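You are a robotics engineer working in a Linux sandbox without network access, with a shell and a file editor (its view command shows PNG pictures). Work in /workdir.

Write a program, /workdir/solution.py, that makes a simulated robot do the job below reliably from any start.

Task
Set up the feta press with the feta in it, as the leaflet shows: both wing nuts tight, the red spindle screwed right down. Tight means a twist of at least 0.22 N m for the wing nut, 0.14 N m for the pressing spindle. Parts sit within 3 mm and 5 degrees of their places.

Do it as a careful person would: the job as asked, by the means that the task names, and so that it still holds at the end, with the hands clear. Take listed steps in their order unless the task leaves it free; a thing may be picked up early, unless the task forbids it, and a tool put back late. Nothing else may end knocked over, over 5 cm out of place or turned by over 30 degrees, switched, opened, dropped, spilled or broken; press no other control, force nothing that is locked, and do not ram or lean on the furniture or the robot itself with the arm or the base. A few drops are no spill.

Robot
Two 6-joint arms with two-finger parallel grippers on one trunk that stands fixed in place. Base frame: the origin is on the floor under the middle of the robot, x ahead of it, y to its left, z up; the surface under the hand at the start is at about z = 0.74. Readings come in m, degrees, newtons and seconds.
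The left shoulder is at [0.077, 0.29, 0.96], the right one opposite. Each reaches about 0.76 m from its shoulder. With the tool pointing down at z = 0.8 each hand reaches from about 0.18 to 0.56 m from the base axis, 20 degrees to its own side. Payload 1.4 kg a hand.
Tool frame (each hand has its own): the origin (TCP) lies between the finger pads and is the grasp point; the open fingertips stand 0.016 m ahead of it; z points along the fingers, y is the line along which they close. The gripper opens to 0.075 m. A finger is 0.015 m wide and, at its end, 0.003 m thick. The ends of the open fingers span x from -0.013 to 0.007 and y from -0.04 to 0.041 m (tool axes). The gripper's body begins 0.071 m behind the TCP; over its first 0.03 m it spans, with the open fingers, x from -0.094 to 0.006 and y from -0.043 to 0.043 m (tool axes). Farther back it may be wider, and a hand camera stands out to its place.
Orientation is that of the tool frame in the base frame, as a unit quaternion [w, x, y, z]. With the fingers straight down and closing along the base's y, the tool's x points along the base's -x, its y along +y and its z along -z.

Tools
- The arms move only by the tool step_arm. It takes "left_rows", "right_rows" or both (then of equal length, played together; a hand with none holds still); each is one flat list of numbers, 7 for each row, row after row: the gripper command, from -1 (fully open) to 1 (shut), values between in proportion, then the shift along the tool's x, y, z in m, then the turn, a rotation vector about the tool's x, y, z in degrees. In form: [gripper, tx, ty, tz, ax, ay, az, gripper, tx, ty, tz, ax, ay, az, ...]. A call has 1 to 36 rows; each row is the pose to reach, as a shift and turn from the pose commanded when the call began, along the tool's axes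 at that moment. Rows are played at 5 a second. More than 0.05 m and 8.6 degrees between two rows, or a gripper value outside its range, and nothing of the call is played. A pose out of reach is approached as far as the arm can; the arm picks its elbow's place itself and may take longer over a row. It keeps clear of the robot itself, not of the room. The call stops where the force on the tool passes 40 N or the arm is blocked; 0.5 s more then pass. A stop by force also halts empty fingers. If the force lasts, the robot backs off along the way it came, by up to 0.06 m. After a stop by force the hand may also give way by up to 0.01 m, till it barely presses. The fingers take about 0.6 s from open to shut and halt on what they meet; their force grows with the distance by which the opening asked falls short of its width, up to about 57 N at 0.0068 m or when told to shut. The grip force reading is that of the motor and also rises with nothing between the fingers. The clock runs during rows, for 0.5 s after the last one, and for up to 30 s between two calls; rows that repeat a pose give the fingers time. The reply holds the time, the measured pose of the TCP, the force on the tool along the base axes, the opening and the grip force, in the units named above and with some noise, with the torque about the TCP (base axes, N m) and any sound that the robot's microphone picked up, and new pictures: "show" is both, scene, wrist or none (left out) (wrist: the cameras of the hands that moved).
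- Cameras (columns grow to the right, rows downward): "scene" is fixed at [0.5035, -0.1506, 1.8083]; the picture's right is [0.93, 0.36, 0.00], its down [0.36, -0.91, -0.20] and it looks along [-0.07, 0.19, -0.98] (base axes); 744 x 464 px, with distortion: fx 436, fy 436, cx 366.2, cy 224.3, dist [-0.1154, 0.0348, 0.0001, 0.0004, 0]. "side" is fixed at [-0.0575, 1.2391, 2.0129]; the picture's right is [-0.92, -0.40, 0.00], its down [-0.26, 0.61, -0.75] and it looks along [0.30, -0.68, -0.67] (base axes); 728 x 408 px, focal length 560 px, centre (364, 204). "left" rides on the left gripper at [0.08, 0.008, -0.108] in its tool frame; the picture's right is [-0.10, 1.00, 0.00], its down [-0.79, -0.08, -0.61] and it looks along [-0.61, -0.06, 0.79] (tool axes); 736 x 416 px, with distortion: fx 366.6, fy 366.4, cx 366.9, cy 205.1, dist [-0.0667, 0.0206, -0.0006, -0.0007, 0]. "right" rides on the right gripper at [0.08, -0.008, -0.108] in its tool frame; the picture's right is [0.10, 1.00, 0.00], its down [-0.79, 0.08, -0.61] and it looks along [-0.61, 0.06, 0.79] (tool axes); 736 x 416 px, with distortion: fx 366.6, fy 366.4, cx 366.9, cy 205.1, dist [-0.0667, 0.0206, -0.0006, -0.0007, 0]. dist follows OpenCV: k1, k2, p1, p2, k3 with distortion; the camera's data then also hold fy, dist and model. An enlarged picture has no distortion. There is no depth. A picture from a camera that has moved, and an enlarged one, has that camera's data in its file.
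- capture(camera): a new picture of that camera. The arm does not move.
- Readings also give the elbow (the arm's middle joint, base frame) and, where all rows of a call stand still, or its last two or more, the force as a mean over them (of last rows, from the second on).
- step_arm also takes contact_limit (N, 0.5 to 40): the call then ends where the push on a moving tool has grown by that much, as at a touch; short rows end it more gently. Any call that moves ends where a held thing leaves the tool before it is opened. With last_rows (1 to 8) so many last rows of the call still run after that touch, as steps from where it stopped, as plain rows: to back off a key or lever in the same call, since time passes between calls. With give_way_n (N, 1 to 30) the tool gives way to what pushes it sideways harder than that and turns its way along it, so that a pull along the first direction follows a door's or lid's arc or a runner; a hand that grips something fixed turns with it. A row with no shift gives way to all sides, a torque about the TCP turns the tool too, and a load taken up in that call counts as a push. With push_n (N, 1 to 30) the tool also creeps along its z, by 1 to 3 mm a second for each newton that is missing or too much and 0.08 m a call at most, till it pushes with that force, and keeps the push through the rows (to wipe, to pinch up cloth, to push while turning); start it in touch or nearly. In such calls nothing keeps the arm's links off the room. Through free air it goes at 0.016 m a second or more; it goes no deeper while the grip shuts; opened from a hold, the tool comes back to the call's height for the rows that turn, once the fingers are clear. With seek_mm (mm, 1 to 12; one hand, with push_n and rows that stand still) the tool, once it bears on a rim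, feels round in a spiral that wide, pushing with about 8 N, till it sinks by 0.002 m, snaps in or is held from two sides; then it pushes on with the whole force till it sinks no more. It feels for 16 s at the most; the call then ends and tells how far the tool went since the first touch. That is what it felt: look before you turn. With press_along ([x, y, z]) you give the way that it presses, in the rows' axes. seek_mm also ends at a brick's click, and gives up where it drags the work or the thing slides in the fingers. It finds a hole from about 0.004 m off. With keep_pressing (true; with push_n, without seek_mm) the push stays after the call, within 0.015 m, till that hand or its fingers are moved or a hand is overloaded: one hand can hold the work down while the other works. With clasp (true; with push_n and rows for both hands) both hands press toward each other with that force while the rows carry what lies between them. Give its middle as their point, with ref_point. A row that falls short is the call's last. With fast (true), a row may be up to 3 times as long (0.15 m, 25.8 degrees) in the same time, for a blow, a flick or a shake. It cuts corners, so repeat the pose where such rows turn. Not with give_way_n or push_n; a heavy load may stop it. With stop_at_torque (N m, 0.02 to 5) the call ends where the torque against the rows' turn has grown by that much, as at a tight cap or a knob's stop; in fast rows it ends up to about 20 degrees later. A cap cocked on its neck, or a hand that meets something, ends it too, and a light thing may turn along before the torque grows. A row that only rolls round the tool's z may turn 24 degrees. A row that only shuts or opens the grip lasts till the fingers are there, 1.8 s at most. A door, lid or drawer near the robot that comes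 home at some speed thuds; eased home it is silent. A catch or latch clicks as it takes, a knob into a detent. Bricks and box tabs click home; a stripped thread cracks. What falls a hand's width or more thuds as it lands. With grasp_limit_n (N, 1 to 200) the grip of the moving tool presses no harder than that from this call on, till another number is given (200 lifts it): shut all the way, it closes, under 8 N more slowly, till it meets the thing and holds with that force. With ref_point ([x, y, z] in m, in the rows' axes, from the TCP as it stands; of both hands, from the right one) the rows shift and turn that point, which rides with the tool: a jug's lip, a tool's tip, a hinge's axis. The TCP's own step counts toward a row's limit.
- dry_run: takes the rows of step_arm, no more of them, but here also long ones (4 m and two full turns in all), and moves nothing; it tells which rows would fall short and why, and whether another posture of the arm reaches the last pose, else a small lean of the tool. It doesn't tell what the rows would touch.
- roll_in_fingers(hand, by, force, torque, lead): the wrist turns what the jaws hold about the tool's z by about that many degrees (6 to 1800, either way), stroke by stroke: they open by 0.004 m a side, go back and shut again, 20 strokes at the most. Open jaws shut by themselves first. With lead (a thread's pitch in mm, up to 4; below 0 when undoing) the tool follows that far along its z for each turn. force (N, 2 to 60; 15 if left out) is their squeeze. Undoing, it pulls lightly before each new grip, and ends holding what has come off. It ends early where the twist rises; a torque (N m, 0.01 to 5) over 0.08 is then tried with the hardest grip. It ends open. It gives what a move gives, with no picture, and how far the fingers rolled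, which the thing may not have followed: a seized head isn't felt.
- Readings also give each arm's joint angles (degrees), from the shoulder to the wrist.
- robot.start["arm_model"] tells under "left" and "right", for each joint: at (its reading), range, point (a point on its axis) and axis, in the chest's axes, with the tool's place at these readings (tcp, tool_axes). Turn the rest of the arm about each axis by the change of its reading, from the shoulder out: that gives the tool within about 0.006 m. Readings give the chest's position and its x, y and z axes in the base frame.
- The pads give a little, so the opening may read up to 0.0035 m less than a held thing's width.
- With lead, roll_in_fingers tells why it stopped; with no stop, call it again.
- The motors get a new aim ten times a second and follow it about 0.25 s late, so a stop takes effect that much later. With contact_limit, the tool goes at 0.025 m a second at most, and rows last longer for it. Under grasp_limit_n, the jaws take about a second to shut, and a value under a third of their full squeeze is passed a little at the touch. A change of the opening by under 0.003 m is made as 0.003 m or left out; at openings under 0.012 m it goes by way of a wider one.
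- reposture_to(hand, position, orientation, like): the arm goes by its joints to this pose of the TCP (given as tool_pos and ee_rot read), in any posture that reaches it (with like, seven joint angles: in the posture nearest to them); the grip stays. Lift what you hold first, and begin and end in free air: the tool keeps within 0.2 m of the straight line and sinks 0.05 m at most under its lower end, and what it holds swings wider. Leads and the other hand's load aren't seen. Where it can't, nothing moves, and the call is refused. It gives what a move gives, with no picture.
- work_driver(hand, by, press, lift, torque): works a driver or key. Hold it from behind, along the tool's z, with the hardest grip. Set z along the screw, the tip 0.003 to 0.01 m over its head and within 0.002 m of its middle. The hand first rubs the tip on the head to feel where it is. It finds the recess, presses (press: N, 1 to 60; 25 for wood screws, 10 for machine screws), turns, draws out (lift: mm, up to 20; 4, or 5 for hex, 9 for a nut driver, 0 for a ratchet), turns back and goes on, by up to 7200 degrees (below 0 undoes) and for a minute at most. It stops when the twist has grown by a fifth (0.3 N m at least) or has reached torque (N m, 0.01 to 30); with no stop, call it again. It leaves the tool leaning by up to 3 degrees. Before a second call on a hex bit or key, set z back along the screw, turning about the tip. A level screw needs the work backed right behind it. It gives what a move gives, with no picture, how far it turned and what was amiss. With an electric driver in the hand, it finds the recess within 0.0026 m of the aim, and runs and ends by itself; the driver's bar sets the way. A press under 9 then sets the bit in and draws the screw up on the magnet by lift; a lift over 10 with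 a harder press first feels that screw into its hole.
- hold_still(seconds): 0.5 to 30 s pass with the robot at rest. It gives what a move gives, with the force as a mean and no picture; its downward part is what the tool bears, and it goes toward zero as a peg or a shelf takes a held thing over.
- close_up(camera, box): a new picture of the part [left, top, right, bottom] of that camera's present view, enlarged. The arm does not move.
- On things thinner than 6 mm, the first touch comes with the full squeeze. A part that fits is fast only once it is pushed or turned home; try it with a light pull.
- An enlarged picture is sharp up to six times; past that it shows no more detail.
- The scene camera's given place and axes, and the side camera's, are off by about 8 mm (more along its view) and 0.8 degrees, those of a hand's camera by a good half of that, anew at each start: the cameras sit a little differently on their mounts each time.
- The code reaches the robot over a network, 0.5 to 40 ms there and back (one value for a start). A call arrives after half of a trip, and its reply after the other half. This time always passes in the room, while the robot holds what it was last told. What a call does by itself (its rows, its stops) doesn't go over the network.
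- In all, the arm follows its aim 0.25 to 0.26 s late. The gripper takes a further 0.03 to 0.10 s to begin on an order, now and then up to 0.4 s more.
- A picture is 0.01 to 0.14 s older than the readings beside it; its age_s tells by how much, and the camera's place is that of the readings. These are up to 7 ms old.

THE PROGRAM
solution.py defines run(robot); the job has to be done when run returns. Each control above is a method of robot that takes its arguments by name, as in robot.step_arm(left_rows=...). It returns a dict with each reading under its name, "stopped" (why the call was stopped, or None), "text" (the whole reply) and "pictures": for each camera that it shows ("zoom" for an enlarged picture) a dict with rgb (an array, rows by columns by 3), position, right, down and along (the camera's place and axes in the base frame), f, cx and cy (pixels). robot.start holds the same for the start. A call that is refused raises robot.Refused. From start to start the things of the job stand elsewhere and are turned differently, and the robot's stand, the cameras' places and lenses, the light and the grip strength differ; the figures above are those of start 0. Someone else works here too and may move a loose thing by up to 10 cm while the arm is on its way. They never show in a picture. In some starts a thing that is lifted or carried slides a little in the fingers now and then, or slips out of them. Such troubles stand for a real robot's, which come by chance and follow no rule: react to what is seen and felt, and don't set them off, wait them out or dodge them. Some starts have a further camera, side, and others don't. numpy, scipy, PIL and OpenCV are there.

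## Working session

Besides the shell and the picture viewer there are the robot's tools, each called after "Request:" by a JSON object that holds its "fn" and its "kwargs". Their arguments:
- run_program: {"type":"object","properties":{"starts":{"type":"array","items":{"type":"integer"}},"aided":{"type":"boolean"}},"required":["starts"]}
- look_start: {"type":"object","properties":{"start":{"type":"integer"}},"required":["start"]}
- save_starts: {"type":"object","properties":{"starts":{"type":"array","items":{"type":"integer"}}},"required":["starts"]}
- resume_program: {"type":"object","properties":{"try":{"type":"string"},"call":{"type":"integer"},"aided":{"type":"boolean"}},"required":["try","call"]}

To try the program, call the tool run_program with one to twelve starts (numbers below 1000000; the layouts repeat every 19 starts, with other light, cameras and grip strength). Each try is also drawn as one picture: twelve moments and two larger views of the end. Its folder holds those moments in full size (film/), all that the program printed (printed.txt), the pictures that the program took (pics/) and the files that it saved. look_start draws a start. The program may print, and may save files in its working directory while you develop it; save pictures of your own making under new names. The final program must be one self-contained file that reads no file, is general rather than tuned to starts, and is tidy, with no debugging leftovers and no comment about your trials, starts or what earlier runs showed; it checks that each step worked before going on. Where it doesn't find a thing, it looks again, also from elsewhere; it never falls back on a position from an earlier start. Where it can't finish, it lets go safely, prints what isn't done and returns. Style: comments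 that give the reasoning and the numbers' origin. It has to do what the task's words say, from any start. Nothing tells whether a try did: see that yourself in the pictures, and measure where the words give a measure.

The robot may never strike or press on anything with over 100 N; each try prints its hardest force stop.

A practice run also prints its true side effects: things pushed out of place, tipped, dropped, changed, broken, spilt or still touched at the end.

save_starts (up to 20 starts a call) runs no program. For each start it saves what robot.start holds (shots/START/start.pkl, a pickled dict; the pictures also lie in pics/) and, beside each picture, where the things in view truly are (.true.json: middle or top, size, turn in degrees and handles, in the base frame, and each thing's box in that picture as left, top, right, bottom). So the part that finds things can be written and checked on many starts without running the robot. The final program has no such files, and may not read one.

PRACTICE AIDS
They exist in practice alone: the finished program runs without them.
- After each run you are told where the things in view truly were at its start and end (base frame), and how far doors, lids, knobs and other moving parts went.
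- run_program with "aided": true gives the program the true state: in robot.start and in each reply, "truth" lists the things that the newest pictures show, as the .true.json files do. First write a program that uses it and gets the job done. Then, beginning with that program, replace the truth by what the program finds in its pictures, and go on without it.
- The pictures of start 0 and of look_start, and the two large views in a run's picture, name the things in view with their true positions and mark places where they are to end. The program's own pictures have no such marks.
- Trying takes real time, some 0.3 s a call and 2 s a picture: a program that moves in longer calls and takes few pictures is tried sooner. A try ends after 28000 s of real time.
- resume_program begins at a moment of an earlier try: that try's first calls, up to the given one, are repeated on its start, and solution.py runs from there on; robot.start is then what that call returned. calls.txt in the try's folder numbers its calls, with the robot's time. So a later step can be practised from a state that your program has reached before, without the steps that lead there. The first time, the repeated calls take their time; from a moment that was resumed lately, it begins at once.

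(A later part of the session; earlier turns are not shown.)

```bash
cd /workdir/dev/src; cat p80_handle.py
```

```text
# --------------------------------------------------------------------------------------
# Taking and putting
# --------------------------------------------------------------------------------------
def in_fingers(arm, thing, mm, degrees):
    """A covariance of nudges of a thing, given about the TCP and along the tool's axes."""
    A = about(thing.T[:3, 3] - arm.T[:3, 3]) @ turned(arm.T[:3, :3])
    return A @ spread(mm, degrees) @ A.T


def downward(arm, newtons):
    """The options for a push straight down, however the tool leans."""
    return {"push_n": newtons, "press_along": [float(v) for v in -arm.read[2, :3]]}


def misfit(thing, seat):
    """How far a thing lies from its seat: sideways, upward, and in degrees."""
    d = gap(seat.T, thing.T)
    turn = angle_between(seat.T[:3, 2], thing.T[:3, 2]) if thing.kind == "tube" else np.linalg.norm(d[3:]) / DEG
    return np.linalg.norm(d[:2]), d[2], turn


def stray(thing, T):
    """How far the worst of a thing's corners lies beside where it would be at T."""
    return np.linalg.norm((apply(thing.T, thing.shape.points) - apply(T, thing.shape.points))[:, :2], axis=1).max()


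def sits(thing, seat):
    aside, above, turn = misfit(thing, seat)
    if thing.kind == "feta":  # too little of it shows in the mould to measure it, but lying flat it is 14 mm under the rim
        return aside < seat.within and apply(inv(seat.T) @ thing.T, thing.shape.points)[:, 2].max() < seat.entry - 5 * MM
    return aside < seat.within and above < 2.5 * MM and turn < 4


def on_thread(thing):
    """Whether this is a nut that stands on a rod, or the spindle in its bush."""
    if thing.kind not in THREADS or getattr(thing.parent, "kind", None) != "base":
        return False
    x, y, z = thing.local[:3, 3]
    return np.hypot(abs(x) - ROD_X * (thing.kind == "nut"), y) < 3 * MM and z < THREADS[thing.kind].mouth + MM and thing.local[2, 2] > 0.99


# Where a part doesn't go in as aimed, it is tried once more, and then a little to each side.
ASIDES = np.vstack([0 * Z, 0 * Z, ring(1.8 * MM, 0, n=4)])
# Each of these has up to 2.5 mm of play on the one below; left to chance, that would add up to too much.
CENTRED = ("tray", "drain", "mould")
# These give way in the fingers, unfelt, where they meet a rim; so their way down is watched.
WATCHED = CENTRED + ("feta",)


class Hands(Surveyor):
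    def look_at(self, arm, thing, *slacks, picture=None):
        """Measures the thing with the arm's camera, enlarged if it is small in the picture."""
        picture = picture or self.snap(arm)
        self.get_bearings(arm, picture, thing)
        seen = self.measure(thing, picture, arm.camera, *slacks)
        points = apply(thing.T, thing.shape.points)
        if seen is not None and (np.ptp(picture.project(apply(inv(arm.camera.T), points)), axis=0) < 0.45 * picture.size).all():
            seen = self.measure(thing, self.enlarged(picture, arm.camera, points), arm.camera, *([] if seen else slacks)) or seen
        return seen

    def inspect(self, thing):
        """A close look, from the hand on its side."""
        arm = self.world.arms["left" if thing.T[1, 3] > 0 else "right"]
        self.travel(arm, self.viewpoint(arm, apply(thing.T, thing.shape.middle), 0.24))
        if not self.look_at(arm, thing, spread(2, 2), PUSHED + spread(4, 5)):
            raise Lost(thing)

    def approach(self, arm, thing, grasp, width):
        """Brings the open fingers round the thing, looking again as they get near."""
        def tool(back):
            return moved(thing.T @ grasp, back=back)

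        def room(by):
            return way_in(Relief(self.world, self.world.group(thing)), tool(0)[None], opened(width, by))[0]

        def look():
            picture = self.snap(arm)
            if base in (thing, thing.parent):
                self.check_press(picture, arm.camera, thing if thing.parent else None)
            slacks = (STILL, SCREWED) if on_thread(thing) else (NUDGED, PUSHED + spread(0, 4))
            if thing is not base and not self.look_at(arm, thing, *slacks, picture=picture):
                raise Lost(thing)
            if room(NARROW) > 3 * MM or leeway(arm.aim(tool(0))) < -2:
                raise Trouble(f"the {thing.kind} lies otherwise than planned")

        base, above = self.world.base, moved(tool(BACK_OFF), up=35 * MM)
        self.travel(arm, moved(above, up=max(Relief(self.world).gripper_lack(above[None], arm.width)[0], 0)))
        look()
        self.jaws(arm, opened(width, NARROW if room(WIDE) > 0 else WIDE), grasp_limit_n=200)  # a limit would slow them
        self.steer(arm, tool(25 * MM), 1.5 * MM)
        look()
        self.steer(arm, tool(20 * MM))
        short = gap(tool(0), arm.T)[:3] if self.feel(arm, tool(0), 5) else 0 * Z
        if np.linalg.norm(short) > (5.5 if room(NARROW) > -2 * MM else 2.5) * MM:  # tips that are to skim the ground may meet it early
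            self.move(arm, tool(BACK_OFF))
            raise Trouble(f"the fingers met something on their way to the {thing.kind}")
        self.steer(arm, moved(tool(0), up=max(short[2] - MM, 0)))

    def grip(self, arm, thing, width, force):
        """The pads give, so the opening may read 3.5 mm less than the width."""
        self.jaws(arm, 0, grasp_limit_n=force)
        if not max(width - 5 * MM, 0.4 * MM) < arm.width < width + 3 * MM:
            self.let_go(arm, width)
            raise Trouble(f"the fingers missed the {thing.kind}")

    def take(self, arm, thing, grasp, width, lift=LIFT):
        thing.tried.append(grasp)
        self.approach(arm, thing, grasp, width)
        lying = thing.kind == "nut" and thing.T[2, 2] < 0.5
        if lying:  # it has rolled onto a wing, which only tips on the ground can catch
            self.feel(arm, moved(arm.T, up=-7 * MM), 3)
        if thing.kind == "nut":  # slowly and gently: a wing that slips at speed would flick it away
            self.grip(arm, thing, width, 7)
        if not lying:
            self.grip(arm, thing, width, SQUEEZE.get(thing.kind, 60))
        # The pads have centred the thing and set it square between them.
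        off = gap(np.eye(4), inv(arm.T) @ thing.T @ grasp) * [1, 0, 1, 0, 1, 0]
        self.world.reset(thing, arm.T @ nudge(np.eye(4), off) @ inv(grasp), in_fingers(arm, thing, (0.8, 0.5, 0.8), (1, 1.5, 1)), arm)
        arm.held, arm.pinch = thing, arm.width
        self.move(arm, moved(arm.T, up=lift))
        self.check_hold(arm)

    def check_hold(self, arm, picture=None):
        """Measures how the load sits in the fingers, where it may have slid or turned."""
        thing = arm.held
        firm, slid = in_fingers(arm, thing, 0.3, 0.4), in_fingers(arm, thing, (4, 1, 4), (8 if thing.kind == "nut" else 3, 12, 3))
        if not self.look_at(arm, thing, firm, slid, picture=picture):
            raise Lost(thing, "isn't in the fingers as it was")

    def let_go(self, arm, width):
        """Opens the jaws no wider than needed, and backs off."""
        arm.held = None
        self.jaws(arm, opened(width, NARROW))
        self.back_off(arm)

    def lower(self, arm, by, limit):
        """Straight down by so much, or to a touch; tells whether it touched."""
        return self.move(arm, moved(arm.T, up=-by), contact_limit=limit)

    def seek(self, arm):
        """Feels round for the way down, for a load that bears on a rim."""
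        self.play(arm, [arm.read] * 2, seek_mm=4, **downward(arm, 4))

    def hover(self, arm, seat):
        """Carries the load to just above where it enters its seat."""
        def tool(up):
            return moved(seat.T @ inv(arm.held.local), up=up)

        self.travel(arm, self.lookout(arm, tool(seat.clear)) if seat.on else tool(seat.clear))
        self.check_aim(arm, seat)
        if min(leeway(arm.aim(tool(up))) for up in (0, seat.entry + HOVER)) < -2:
            raise Trouble(f"the place of the {arm.held.kind} is out of reach")
        if np.linalg.norm(gap(arm.T, tool(0))[:2]) > 8 * MM:
            self.travel(arm, tool(seat.clear))
            self.check_aim(arm, seat)
        if np.linalg.norm(gap(arm.T, tool(0))[:2]) > 12 * MM:
            raise Trouble(f"the place of the {arm.held.kind} isn't to be reached from above")

    def check_aim(self, arm, seat):
        picture = self.snap(arm)
        if seat.on:
            self.check_press(picture, arm.camera)
        self.check_hold(arm, picture)
        if seat.on and arm.held.kind in THREADS and slant(arm.camera.T) > 65:  # looking level, it can hardly tell near from far
            scene, bar = self.world.scene, self.world.all("bar")[0]
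            picture = self.enlarged(self.lenses["scene"], scene, apply(bar.T, bar.shape.points))
            if self.measure(bar, picture, scene):
                self.measure(arm.held, picture, scene)

    def line_up(self, arm, seat, up, aside=0 * Z):
        """Steers and looks till the load is seen to hang true, so high above its seat. The readings alone
        won't do: after each move the hand is up to 2 mm from where they say."""
        for k in range(4):
            self.steer(arm, shifted(seat.T @ inv(arm.held.local), aside + up * Z), 0.5 * MM)
            self.check_aim(arm, seat)
            if stray(arm.held, shifted(seat.T, aside)) < (1 + k / 4) * MM:
                break

    def drop_height(self, arm, seat, spare=0.0):
        """How far above its seat the load has to be let go, for the fingers to have room."""
        tool = seat.T @ inv(arm.held.local)
        return np.clip(way_in(Relief(self.world), tool[None], opened(arm.pinch, NARROW))[0] + spare, 0, seat.fall)

    def set_down(self, arm, seat):
        """Puts the load on the table."""
        fall = self.drop_height(arm, seat)
        self.steer(arm, moved(seat.T @ inv(arm.held.local), up=fall + 4 * MM), 2 * MM)
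        self.lower(arm, misfit(arm.held, seat)[1] - max(fall, 0.5 * MM), 3)

    def stir(self, thing):
        """Putting this in may have shifted the parts that lie loose on the base."""
        for rider in self.world.all("drain", "mould"):
            if rider.parent is self.world.base and thing.kind in WATCHED + ("plate",):
                self.world.loosen(rider, spread((0.8, 0.8, 0), (0, 0, 0.4)))

    def sink(self, arm, seat, height):
        """Lowers the load to this height above its seat; tells whether it has got there."""
        thing, beyond = arm.held, 0 if height else 1.5 * MM
        soft, watched = thing.kind == "feta", thing.kind in WATCHED

        def left():
            return misfit(thing, seat)[1] - height

        def on_rim():
            return abs(misfit(thing, seat)[1] - seat.entry) < min(3.5 * MM, 0.35 * seat.entry)

        def square():
            return not watched or misfit(thing, seat)[2] < (2 if soft else 3)

        self.lower(arm, left() + beyond, 3 if soft else 4)
        if on_rim() and not watched:
            self.seek(arm)
        for _ in range(1 + watched):
            if left() > 2.5 * MM and not on_rim():  # friction, in the guides or in the joints
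                self.lower(arm, left() + beyond, 4 if soft else 8)
            self.stir(thing)
            if watched:
                self.check_aim(arm, seat)
            if left() < (4 if soft else 2.5) * MM:
                return square()
            if on_rim() or not square():
                break
        return False

    def insert(self, arm, seat):
        """Lowers the load into its seat on the press, or as near as the fingers can follow it. The feta is
        checked once it is just inside, and let go high: fingertips that open under the rim would shift the mould."""
        world, thing, soft = self.world, arm.held, arm.held.kind == "feta"
        fall = self.drop_height(arm, seat, 5 * MM * soft)
        for aside in ASIDES:
            self.line_up(arm, seat, seat.entry + HOVER, aside)
            if all(self.sink(arm, seat, height) for height in [seat.entry - 9 * MM] * soft + [fall]):
                break
            above = misfit(thing, seat)[1]
            if above < seat.entry - 6 * MM and thing.kind not in WATCHED:  # it found the way in, but jammed: next time straight from there
                world.loosen(world.base, spread((1.5, 1.5, 0), (0, 0, 0.3)))
                world.tie(thing, seat.on, seat.T, spread((0.6, 0.6, 1000), 90))
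            self.move(arm, moved(arm.T, up=max(seat.entry + 2 * HOVER - above, HOVER)))
            self.check_aim(arm, seat)
        else:
            raise Trouble(f"the {thing.kind} doesn't go down into its place")
        if thing.kind in WATCHED and stray(thing, seat.T) > (2 if soft else 1.2) * MM:
            self.move(arm, moved(arm.T, up=2.5 * MM))
            self.line_up(arm, seat, fall + 1.5 * MM)

    def release(self, arm, seat):
        """Lets go, and looks where the load has come to rest."""
        world, thing = self.world, arm.held
        if seat.on:
            self.stir(thing)
            world.reset(thing, seat.T, spread(3, 2) if thing.kind == "feta" else spread((1, 1, 0.5), (0.4, 0.4, 1)), world.base)
        else:
            ends = shifted(seat.ends, gap(seat.T, thing.T)[:3] * [1, 1, 0])
            world.attach(thing, None, spread((1.5, 1.5, 1), (1, 1, 3)))
            thing.local = ends
        self.let_go(arm, arm.pinch)
        picture = self.snap(arm)
        if seat.on:
            self.check_press(picture, arm.camera, thing)
        if self.look_at(arm, thing, STILL, spread(6, 14 if thing.kind in ("nut", "feta") else 6), picture=picture) is False:  # those may roll
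            raise Lost(thing, "isn't where it was put")
        thing.tried.pop()

    def fetch(self, thing, seats):
        """Brings a thing above one of the seats, with new grips on the way if need be. Returns the arm and that seat."""
        known = []
        for _ in range(10):
            leg = next_leg(self.world, thing, seats, known)
            if leg is None and not isinstance(thing.parent, Arm):
                self.inspect(thing)
                leg = next_leg(self.world, thing, seats)
            if leg is None:
                raise Stuck(thing, "can't be brought to its place from where it seems to be")
            arm, grasp, width, seat = leg
            known = [] if seat in seats or arm.held else [seat]
            if not arm.held:
                self.take(arm, thing, grasp, width)
                continue
            self.hover(arm, seat)
            if seat in seats:
                return arm, seat
            self.set_down(arm, seat)
            self.release(arm, seat)
        raise Trouble(f"no grip on the {thing.kind} would do")

    def shed(self, arm):
        """Sets down whatever is in the fingers on a free place, feeling for the table."""
        thing = arm.held
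        self.call("hold_still", seconds=2)  # after a slip, the fingers take their time to shut
        if arm.width > max(0.3 * arm.pinch, MM):
            arm.pinch = 0.0
            seats = free_seats(self.world, Relief(self.world), thing, [arm.T[:3, 3]], 100)
            costs = [strain(arm, (seat.T @ inv(thing.local))[None], 60 * MM)[0] for seat in seats]
            if np.isfinite(costs).any():
                self.travel(arm, moved(seats[np.argmin(costs)].T @ inv(thing.local), up=60 * MM))
            self.feel(arm, moved(arm.T, up=TABLE - arm.T[2, 3]), 4)
        self.world.attach(thing, None, STILL)
        lack = Relief(self.world, [thing]).lack(apply(thing.T, thing.shape.cloud), 0)
        thing.local = shifted(thing.T, min(lack, 0) * Z)  # as if fallen straight down
        self.let_go(arm, OPEN)
```

```bash
cd /workdir/dev/src; cat p85_screw.py p60_plan.py
```

```text
# --------------------------------------------------------------------------------------
# Screwing
# --------------------------------------------------------------------------------------
class Thread:
    """In mm: pitch; the height on the base at which the part meets its thread; how far the thread's tapered
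    start takes it in; the height at which it is down; the height and width of the pinch on it. first, period:
    the turns (degrees) of the fingers round it at which they fit. torque: where to stop (N m). slant: the
    most that the tool may lean as it is set on."""

    def __init__(self, pitch, mouth, taper, home, pinch, width, first, period, torque, slant):
        self.pitch, self.mouth, self.taper, self.home, self.width = np.array([pitch, mouth, taper, home, width]) * MM
        self.torque, self.slant = torque, slant
        # The wrist lies 44 mm beside the fingers. Leaning towards the camera brings it over the thread, which saves reach.
        turns = [rot(Z, yaw) @ DOWN @ rot(Y, -lean) for yaw in range(first, first + 360, period) for lean in (0, 8, 16)]
        self.grasps = np.array([pose(pinch * MM * Z - 11 * MM * R[:, 2], R) for R in turns])


# The torques are half as much again as asked for, and short of the 0.55 N m that turn the whole press.
# A nut's hub creeps in the pads till a wing bears on a finger, 16 degrees on; half of that is given ahead.
THREADS = {"nut": Thread(1.25, 134, 2.5, 124.8, 9.5, 17, -8, 180, 0.33, 35), "spindle": Thread(4, 124.8, 4.2, 104, 56, 42.3, 0, 60, 0.22, 62)}
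CLEAR_OF_WINGS = 0.06  # the opening for turning back round a nut (42 mm) or the knob (47 mm)
NOTCH = 6  # degrees a row; the torque stop acts 0.25 s late, by when this adds 0.1 N m


def screwed(centre, degrees, sink=0.0):
    """A clockwise turn, as seen from above, about the vertical through centre."""
    return pose(centre - sink * Z, rot(Z, -degrees)) @ pose(-centre)


def arcs(arm, centre, tools, margin=4):
    """By how many degrees the arm can screw on from each tool pose; below zero, it can't get there."""
    free = leeway(arm.aims(np.array([screwed(centre, NOTCH * k) @ tools for k in range(35)]))) > margin
    return NOTCH * (np.cumprod(free, 0).sum(0) - 1)


class Fitter(Hauler):
    def turn(self, arm, centre, T, angles, pitch=0.0, **options):
        """Leads the tool through T, screwed on by each of the angles."""
        readings = [forward(arm.hand, arm.aim(screwed(centre, a, pitch * a / 360) @ T))[0] for a in angles]
        return self.play(arm, readings + readings[-1:], **options)

    def stroke(self, arm, thing, side, **options):
        """Screws the held part on as far as the arm goes. Tells whether it has met the torque."""
        thread = THREADS[thing.kind]
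        centre = apply(self.world.base.T, side * ROD_X * X)
        angles = np.arange(NOTCH, max(arcs(arm, centre, arm.T[None], margin=0)[0], NOTCH) + 1, NOTCH)
        clear = Relief(self.world).gripper_lack(np.array([screwed(centre, a) @ arm.T for a in angles]), CLEAR_OF_WINGS) < MARGINS[0]
        stopped = self.turn(arm, centre, arm.T, angles[:max(np.cumprod(clear).sum(), 1)], thread.pitch, **options)
        self.world.loosen(self.world.base, NUDGED)
        return "torque" in (stopped or "")

    def leave_on_thread(self, arm, thing, side):
        """Opens the jaws far enough to turn back round the part."""
        base, thread = self.world.base, THREADS[thing.kind]
        on_base = inv(base.T) @ thing.T
        height = min(on_base[2, 3], thread.mouth - thread.taper)
        self.world.reset(thing, base.T @ pose((side * ROD_X, 0, height), rot(Z, yaw_of(on_base))), spread((0.2, 0.2, 1), (0.3, 0.3, 4)), base)
        arm.held = None
        self.jaws(arm, CLEAR_OF_WINGS)

    def turn_back(self, arm, centre, T):
        """Anticlockwise to the pose T, with time to settle there."""
        back = wrap(yaw_of(T[:, 1:]) - yaw_of(arm.T[:, 1:]) - 100) + 100
        self.turn(arm, centre, T, [*np.linspace(back, 0, int(abs(back) / 15) + 2), 0, 0], fast=not arm.held)

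    def start_thread(self, thing, side):
        """Sets the part on its thread and gives it a first turn under a light push."""
        thread, relief = THREADS[thing.kind], Relief(self.world, [thing])

        def suits(arm, seat, grasps):
            tools, arc = seat.T @ grasps, np.zeros(len(grasps))
            upright = slant(tools) < thread.slant
            arc[upright] = arcs(arm, seat.T[:3, 3], tools[upright])
            for a in (35, 70):
                k = np.flatnonzero(arc >= 70)
                arc[k] *= relief.gripper_lack(screwed(seat.T[:3, 3], a) @ tools[k], CLEAR_OF_WINGS) < 0
            blind = np.maximum(slant(tools, arm.camera.local[:3, 2]) - 60, 0) / 12
            return np.where(arc >= 70, (np.maximum(180 - arc, 0) / 90) ** 2 + blind ** 2, np.inf)

        seats = [Seat(self.world.base, pose((side * ROD_X, 0, thread.mouth), rot(Z, yaw)), suits=suits) for yaw in range(0, 360, 15)]
        arm, seat = self.fetch(thing, seats)

        def entered(depth=thread.taper - 1.1 * MM):
            aside, above, _ = misfit(thing, seat)
            return aside < 8 * MM and depth < -above < thread.taper + thread.pitch + 3 * MM

        def caught():
            """Lifts it off unless it holds on, which shows well before the press's 14 N come along."""
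            return self.feel(arm, moved(arm.T, up=2 * HOVER), 6)

        for aside in ASIDES:
            self.line_up(arm, seat, HOVER, aside)
            self.feel(arm, moved(arm.T, up=-misfit(thing, seat)[1] - 11 * MM), 4)
            if not entered():
                self.seek(arm)
            with contextlib.suppress(Lost):  # the readings will have to do: what has caught mustn't be carried off
                self.check_aim(arm, seat)
            if entered(1.2 * MM) or max(misfit(thing, seat)[:2]) < 1.3 * MM or caught():  # turning shakes in what stands in the middle
                start = arm.T
                self.world.tie(thing, self.world.base, seat.T, spread((1, 1, 1000), 90))
                with contextlib.suppress(Lost):
                    self.stroke(arm, thing, side, **downward(arm, 3))
                    self.check_aim(arm, seat)
                if entered() or caught():  # else it would topple when let go
                    self.leave_on_thread(arm, thing, side)
                    self.back_off(arm)
                    return
                self.turn_back(arm, seat.T[:3, 3], moved(start, up=2 * HOVER))
        raise Trouble(f"the {thing.kind} doesn't find its thread")

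    def next_grip(self, thing, busy):
        """The arm and grasp that allow the longest stroke; the busy arm and an upright tool are preferred."""
        thread = THREADS[thing.kind]
        tools = thing.T @ thread.grasps
        clear = Relief(self.world, [thing]).gripper_lack(tools, CLEAR_OF_WINGS) < MARGINS[0]
        arc = np.array([arcs(arm, thing.T[:3, 3], tools) for arm in self.arms]) * clear
        worth = np.minimum(arc, 190) - 500 * (1 + thread.grasps[:, 2, 2]) + 60 * np.array([[arm is busy] for arm in self.arms])
        arm, k = np.unravel_index(np.where(arc >= 2 * NOTCH, worth, -np.inf).argmax(), arc.shape)
        if arc[arm, k] < 2 * NOTCH:
            raise Trouble(f"the {thing.kind} is out of reach for turning")
        return self.arms[arm], thread.grasps[k]

    def screw_down(self, thing, side):
        """Turns the part stroke by stroke, till it has met the torque in two strokes running."""
        thread, busy, stops = THREADS[thing.kind], None, 0
        for _ in range(int((thread.mouth - thread.home) / thread.pitch * 3) + 8):
            arm, grasp = self.next_grip(thing, busy)
            if arm is busy:
                self.turn_back(arm, thing.T[:3, 3], thing.T @ grasp)
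                self.find_in_place(arm, thing)
                self.steer(arm, thing.T @ grasp)
            else:
                if busy:
                    self.back_off(busy)
                self.approach(arm, thing, grasp, CLEAR_OF_WINGS - WIDE)
            busy, height = arm, thing.local[2, 3]
            self.grip(arm, thing, thread.width, 60)
            self.world.attach(thing, arm, STILL)
            push = downward(arm, 3) if height > thread.mouth - thread.taper - 2 * MM else {}  # the thread may not have caught yet
            stops = stops + 1 if self.stroke(arm, thing, side, stop_at_torque=thread.torque, **push) else 0
            self.leave_on_thread(arm, thing, side)
            if stops == 2:
                break
        self.back_off(arm)
        self.find_in_place(arm, thing)
        high = thing.local[2, 3] - thread.home
        if stops < 2 or high > 2.5 * MM:
            raise Trouble(f"the {thing.kind} is {high / MM:.0f} mm from down and {'stuck' if stops else 'not tight'}")

    def find_in_place(self, arm, thing):
        """Measures a part on its thread, which may not have followed the fingers all the way."""
        picture = self.snap(arm)
        self.check_press(picture, arm.camera, thing)
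        if not self.look_at(arm, thing, STILL, SCREWED, picture=picture):
            raise Lost(thing, "isn't on its thread")


# --------------------------------------------------------------------------------------
# Room for the gripper: a map of heights, widened by three margins
# --------------------------------------------------------------------------------------
MARGINS = np.array([1.5, 4.5, 9]) * MM  # for fingertips, fingers and everything farther back


def probes_of(shape, spacing):
    """Points that leave no wider gap on the surface, so that no rod can pass between them."""
    points = np.vstack([shape.points, shape.cloud])
    kept, away = [], np.full(len(points), np.inf)
    while away.max() > spacing:
        kept.append(away.argmax())
        away = np.minimum(away, np.linalg.norm(points - points[kept[-1]], axis=1))
    return points[kept]


FINGER_PROBES, PALM_PROBES = np.vstack([FINGERS[1].points[FINGERS[1].points[:, 2] > 0], probes_of(FINGERS[1], 7.5 * MM)]), probes_of(PALM, 11 * MM)
PROBES = np.vstack([FINGER_PROBES, FINGER_PROBES * [1, -1, 1], PALM_PROBES]).astype("f4")
PROBE_SIDE = np.repeat([1, -1, 0], [len(FINGER_PROBES), len(FINGER_PROBES), len(PALM_PROBES)]).astype("f4")
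PROBE_LEVEL = np.digitize(-PROBES[:, 2], [5 * MM, 35 * MM])
# The robot's own shoulder beam, arm bases and mast.
TRUNK = Shape([(block((-76, 168), (-440, 440), (810, 852)), "black"), (cylinder(50, 850, 1500), "black")] +
              [(cylinder(65, 850, 1000, (60, y)), "black") for y in (-300, 300)], step=200)


class Relief:
    CORNER, CELL, CELLS = np.array([-0.05, -0.7]), 1.5 * MM, (700, 1000)

    def __init__(self, world, without=()):
        self.height = np.full(self.CELLS, TABLE, "f4")
        self.add(TRUNK, np.eye(4))
        for thing in world.things:
            if thing not in without and not isinstance(thing.parent, Arm):
                self.add(thing.shape, thing.T)
        discs = [cv2.getStructuringElement(cv2.MORPH_ELLIPSE, (2 * round(m / self.CELL) + 1,) * 2) for m in MARGINS]
        self.widened = np.array([cv2.dilate(self.height, disc) + m for disc, m in zip(discs, MARGINS)], "f4")

    def add(self, shape, T):
        for corners, planes in zip(shape.corners, shape.planes):
            corners, normals = apply(T, corners), planes[:, :3] @ T[:3, :3].T
            cells = (corners[:, :2] - self.CORNER) / self.CELL
            low, high = np.clip([cells.min(0), cells.max(0) + 2], 0, self.CELLS).astype(int)
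            if (high > low).all():
                inside = np.zeros(high - low, "u1")
                cv2.fillConvexPoly(inside, cv2.convexHull(np.round((cells - low)[:, ::-1] * 16).astype("i4")), 1, shift=4)
                x, y = (self.CORNER[k] + self.CELL * np.arange(low[k], high[k]) for k in (0, 1))
                top = np.full(high - low, corners[:, 2].max())
                for n, d in zip(normals, planes[:, 3] - normals @ T[:3, 3]):
                    if n[2] > 0.3:
                        top = np.minimum(top, -(d + n[0] * x[:, None] + n[1] * y) / n[2])
                part = self.height[low[0]:high[0], low[1]:high[1]]
                part[:] = np.where(inside, np.maximum(part, top), part)

    def cells(self, points):
        at = np.clip(((points[..., :2] - self.CORNER.astype("f4")) / self.CELL + 0.5).astype("i4"), 0, np.array(self.CELLS, "i4") - 1)
        return at[..., 0] * self.CELLS[1] + at[..., 1]

    def tops(self, points):
        """The greatest height within 4.5 mm of each point."""
        return self.widened[1].take(self.cells(points)) - MARGINS[1]

    def lack(self, points, level):
        """How far the points (last axis but one) would have to rise to be clear; below zero they are."""
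        return (self.widened.take(self.cells(points) + level * self.height.size) - points[..., 2]).max(-1)

    def gripper_lack(self, tools, widths, level=PROBE_LEVEL):
        tools = tools.astype("f4")
        points = PROBES @ tools[:, :3, :3].transpose(0, 2, 1) + tools[:, None, :3, 3]
        points += (np.reshape(widths, (-1, 1)).astype("f4") / 2 * PROBE_SIDE)[..., None] * tools[:, None, :3, 1]
        return self.lack(points, level)


# --------------------------------------------------------------------------------------
# Grasps
# --------------------------------------------------------------------------------------
def around(step=15):
    return [rot(Z, a) @ X for a in range(0, 180, step)]


# For each kind: middle of the pinch (mm), closing axis, width (mm), how far the tips go past it (mm), cost.
PINCHES = {
    "base": [((x, 0, 45), axis, 8, 6, 0) for x in (-88, 88) for axis in around()],
    "tray": [((x, y, 12), Y, 2.6, 6, abs(x) / 50) for x in (-22, 0, 22) for y in (-46, 46)] +
            [((x, y, 12), X, 2.6, 6, 0.6 + abs(y) / 50) for x in (-68.6, 68.6) for y in (-24, 0, 24)],
    "drain": [((x, y, z), X, 7.9, 6, abs(y) / 20 + (z > 18) * 0.4) for x in (-60.5, 60.5) for y in (-5, 0, 5) for z in (17, 21)] +
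             [((x, 0, 20), Y, 28, 6, 0) for x in (-60, 60)],
    "mould": [((0, 0, 44), Y, 66, 8, 0)] + [((0, y, 46), Y, 3.5, 8, 0.4) for y in (-31.2, 31.2)] +
             [((x, y, 46), X, 3.5, 8, 0.8 + abs(y) / 50) for x in (-53.7, 53.7) for y in (-14, 0, 14)],
    "feta": [((x, 0, 33), Y, 55, 5, abs(x) / 5) for x in (-22, 0, 22)],  # off its middle only if it is stuck aslant
    "plate": [((0, 0, 23), axis, 25.8, 6, 0) for axis in around()],
    "tube": [((0, 0, 75), axis, 17.8, 7, 0) for axis in around()] + [((0, 0, z), X, 17.8, 2.5, 0.5) for z in (75, 55)],
    # Squeezed across its diagonal, the bar can be reached by a leaning tool, though it sits less firmly.
    # The lower fingertip then comes within 1 mm of the board, unless the pinch is shallower.
    "bar": [((x, 0, 9), rot(X, a) @ Y, 32 * np.cos(a * DEG) + 13.8 * np.sin(abs(a) * DEG), 6 + abs(a) / 8, abs(x) / 40 + abs(a) / 14)
            for x in (-28, -14, 0, 14, 28) for a in (-32, -24, -12, 0, 12, 24, 32)] +
           [((x, 0, 9), rot(X, a) @ Y, 34.8, 6.5, abs(x) / 40 + 3.5) for x in (-14, 0, 14) for a in (-24, 24)],
    # By its wing tips (aslant if it has rolled onto one of them), or by its hub.
    "nut": [((0, 0, 16.5), rot(Z, a) @ X, 41.6 - abs(a) / 18, 4, 0.2 + abs(a) / 18) for a in (-18, 0, 18)] + [((0, 0, 8), Y, 17, 5, 0)],
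    "spindle": [((0, 0, 56), axis, 42.3, 7, 0) for axis in around(60) @ rot(Z, 30)] +
               [((0, 0, 56), axis, 47, 7, 0.4) for axis in around(60)] + [((0, 0, 31), axis, 10.8, 7, 0.3) for axis in around(30)],
}
SQUEEZE = {"feta": 7, "base": 20, "tray": 30, "mould": 30, "tube": 30}  # N, for what is soft, thin or only guided; else all there is
WIDE, NARROW = 14 * MM, 7 * MM  # by how much the jaws stand open beyond the pinch
BACK_OFF, LIFT, HOVER = 40 * MM, 26 * MM, 7 * MM  # LIFT clears the pegs, cradles and holder
REGRIP, CARRY = 1.5, 2  # the costs of putting a thing down on the way, and of a metre's detour; leaning the tool by 50 degrees costs 1


def opened(width, by):
    """Under 12 mm the jaws would go by way of a wider opening."""
    return np.clip(width + by, 12.5 * MM, OPEN)


def clears(tool, opening, cloud, margin):
    """Whether the fingers keep the margin from all points, and the palm 5 mm."""
    return all(part.depth(apply(inv(where), cloud)).max() < -(5 * MM if part is PALM else margin) for part, where in gripper(tool, min(opening, OPEN)))


@functools.cache
def grasps_of(kind):
    """Tool poses in a thing's frame, each pinch from all sides and either way round; their widths and costs."""
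    rows, cloud = [], SHAPES[kind].cloud
    most = 150 if kind in ("nut", "tube", "spindle") else 105  # degrees of lean; those may lie with their tops away from the robot
    for at, axis, width, past, cost in PINCHES[kind]:
        for y, lean in itertools.product((axis, -np.asarray(axis)), np.arange(-most, most + 1, 7.5 if kind == "nut" else 15)):
            z = rot(y, lean) @ unit(-Z + y * y[2])
            T = pose(np.array(at) * MM + (past - 16) * MM * z, np.c_[np.cross(y, z), y, z])
            if all(clears(T, width * MM + by, cloud, 0.8 * MM) for by in (NARROW / 2, WIDE)):
                rows.append((T, width * MM, cost))
    return [np.array(column) for column in zip(*rows)]


def moved(tools, up=0.0, back=0.0):
    tools = tools.copy()
    tools[..., :3, 3] -= back * tools[..., :3, 2]
    tools[..., 2, 3] += up
    return tools


def slant(frames, way=Z):
    """By how many degrees this axis of each frame is off straight down."""
    return np.arccos(np.clip(-frames[..., 2, :3] @ way, -1, 1)) / DEG


def strain(arm, tools, rise):
    """The cost of working at these tool poses, of backing off from them and of rising by rise. A camera
    that looks far from straight down sees little of what lies under the fingers."""
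    room = np.min([leeway(arm.aims(T)) for T in (tools, moved(tools, up=rise), moved(tools, back=BACK_OFF))], 0)
    lean, gaze = slant(tools), slant(tools, arm.camera.local[:3, 2])
    return np.where(room > 0, np.maximum(1 - room / 12, 0) ** 2 * 1.5 + (lean / 50) ** 2 + (np.maximum(gaze - 45, 0) / 35) ** 2, np.inf)


def way_in(relief, tools, openings):
    """By how much the gripper would have to rise to come clear along its own axis to each pose."""
    return np.max([relief.gripper_lack(moved(tools, back=back), openings) for back in (0, BACK_OFF / 2, BACK_OFF)], 0)


def take_costs(arm, relief, tools, widths, costs):
    """Adds to the costs that of taking hold at each tool pose."""
    costs = costs + strain(arm, tools, LIFT)
    k = np.flatnonzero(np.isfinite(costs))
    lack = way_in(relief, tools[k], opened(widths[k], NARROW))
    costs[k] += np.select([lack > MARGINS[0], lack > 0], [np.inf, 2.7])
    k = k[lack <= 0]
    costs[k] += 0.7 * (way_in(relief, tools[k], opened(widths[k], WIDE)) > 0)
    return costs


def put_costs(arm, relief, tools, widths, costs, seat, spare=MARGINS[0]):
    """Adds to the costs that of letting go at each tool pose, or as far above it as the seat allows."""
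    arrivals = [leeway(arm.aims(leant(arm.hand, moved(tools, up=seat.clear), lean))) > 0 for lean in (0, 8, 16)]
    costs = costs + strain(arm, tools, seat.entry + 2 * HOVER) + np.select(arrivals, [0, 0.3, 1], np.inf)
    k = np.flatnonzero(np.isfinite(costs))
    lack = way_in(relief, tools[k], opened(widths[k], NARROW)).clip(0)
    costs[k] += np.where(lack <= seat.fall + spare, lack / 0.02 + 2 * (lack > seat.fall), np.inf)
    return costs


class Seat:
    """Where a thing is to be let go on another (None: in the room). entry: how far above that it meets
    what guides it; fall: from how far above that it may be let go if the fingers lack room; within:
    how far off to the side it may end; suits: adds costs for the grasps that won't do; ends: where it
    comes to rest, if it is let go tipped."""

    def __init__(self, on, local, entry=0.0, fall=0.0, within=np.inf, suits=None, ends=None):
        self.on, self.local, self.entry, self.fall, self.within, self.suits = on, local, entry, fall, within, suits
        self.ends = local if ends is None else ends

    @property
    def T(self):
        return self.local if self.on is None else self.on.T @ self.local

    @property
    def clear(self):
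        """How high above the seat a load arrives: on the press, over its rods, in case it has been moved."""
        return max(self.entry + 25 * MM, TABLE + ROD_TOP + 12 * MM - self.T[2, 3] if self.on else 0)


def free_seats(world, relief, thing, near, count):
    """Level places on and between the boards where a thing can be put down for a new grip; more of them
    near the points near, and turned as it is now. A nut rights itself from a tip of up to 44 degrees."""
    rng, shape, kind = np.random.default_rng(), thing.shape, thing.kind
    boards = np.array([board.T[:2, 3] for board in world.all("green board", "white board")] or [near[0][:2]])
    low, high = boards.min(0) - (0.17, 0.12), boards.max(0) + (0.17, 0.12)
    low[0] = max(low[0], world.edge + 0.03)
    ways = [(rest, 0) for rest, _ in RESTS[kind][:1 + (kind == "tube" and thing.T[2, 2] < 0.9)]]
    ways += [(UPRIGHT, tip) for tip in (-24, -12, 12, 24) if kind == "nut"]
    seats = []
    for _ in range(40 * count):
        at = near[rng.integers(len(near))][:2] + rng.normal(size=2) * rng.uniform(0.04, 0.2)
        (rest, tip), turn = ways[rng.integers(len(ways))], rot(Z, yaw_of(thing.T) + rng.choice([20, 180]) * rng.normal())
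        points = np.r_[at, 0] + (shape.cloud - shape.middle) @ (turn @ rest).T
        heights = relief.height.take(relief.cells(np.vstack([points + 10 * MM * way for way in (X, -X, Y, -Y)])))
        if np.ptp(heights) < 2 * MM and heights[0] < TABLE + 1.5 * BOARD and ((points[:, :2] > low) & (points[:, :2] < high)).all():
            rests = pose(np.r_[at, heights.mean() - points[:, 2].min()] - turn @ rest @ shape.middle, turn @ rest)
            edge = pose(-np.sign(tip) * HUB * Y)
            frail = kind in ("feta", "tube") or (kind == "nut" and rest is UPRIGHT)  # would dent or topple
            fall = 2 if frail else 15 if kind == "bar" else 8  # mm; a slanting finger ends 12 mm below the bar
            seats.append(Seat(None, rests @ edge @ pose(R=rot(X, tip)) @ inv(edge), fall=fall * MM, ends=rests))
            if len(seats) == count:
                break
    return seats


def next_leg(world, thing, seats, known=()):
    """The arm, grasp and seat of the first leg of the best way to bring a thing to one of the seats.
    Where one grip can't do it well, the way leads over one or two places on the table, new or known."""
    arms, (grasps, widths, own) = list(world.arms.values()), grasps_of(thing.kind)
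    relief, holder = Relief(world, [thing]), thing.parent if thing.parent in arms else None
    for tried in thing.tried:  # what has failed once may well fail again
        own = own + 0.6 * (np.linalg.norm((grasps - tried)[:, :3, 2:] * [1, 30], axis=(1, 2)) < 0.4) * (np.abs(grasps[:, :3, 1] @ tried[:3, 1]) > 0.93)
    if holder:
        grasps, widths, own = np.vstack([grasps, [inv(thing.local)]]), np.r_[widths, holder.width], np.r_[own, np.inf]

    def taking(T, among):
        spins = (thing.kind == "nut" and T[2, 2] > 0.5) * (np.abs(grasps[:, 0, 1] * grasps[:, 1, 1]) > 0.1)  # upright, and pinched aslant
        return np.array([take_costs(arm, relief, T @ grasps, widths, np.where(ok, own + 4 * spins, np.inf)) for arm, ok in zip(arms, among)])

    def putting(seat, among):
        return np.array([put_costs(arm, relief, seat.T @ grasps, widths, np.where(ok, 0.0, np.inf) + (seat.suits(arm, seat, grasps) if seat.suits else 0), seat)
                         for arm, ok in zip(arms, among)])

    def detour(place):
        start, stop, end = thing.T[:2, 3], place.T[:2, 3], seats[0].T[:2, 3]
        return np.linalg.norm(stop - start) + np.linalg.norm(end - stop) - np.linalg.norm(end - start)

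    every = np.ones((2, len(grasps)), bool)
    first, last = taking(thing.T, every & (not holder)), np.array([putting(seat, every) for seat in seats])
    if holder:
        first[arms.index(holder), -1] = 0
    totals, stops = first + last, list(seats)
    for twice in (False, True):
        if totals.min() < (2 * REGRIP + 5 if twice else REGRIP + 1.5):
            break
        places = free_seats(world, relief, thing, [thing.T[:3, 3], seats[0].T[:3, 3]], 300) + list(known)
        if not places:
            break
        down = np.array([putting(place, twice | np.isfinite(first)) + REGRIP + CARRY * detour(place) for place in places])
        up = np.array([taking(place.ends, twice | np.isfinite(last).any(0)) for place in places])
        onward = (up + last.min(0)).min((1, 2))
        if twice:
            onward = (up + (down + onward[:, None, None]).min(0)).min((1, 2))
        totals, stops = np.concatenate([totals, first + down + onward[:, None, None]]), stops + places
    if not np.isfinite(totals.min()):
        return None
    stop, arm, k = np.unravel_index(totals.argmin(), totals.shape)
    return arms[arm], grasps[k], widths[k], stops[stop]
```

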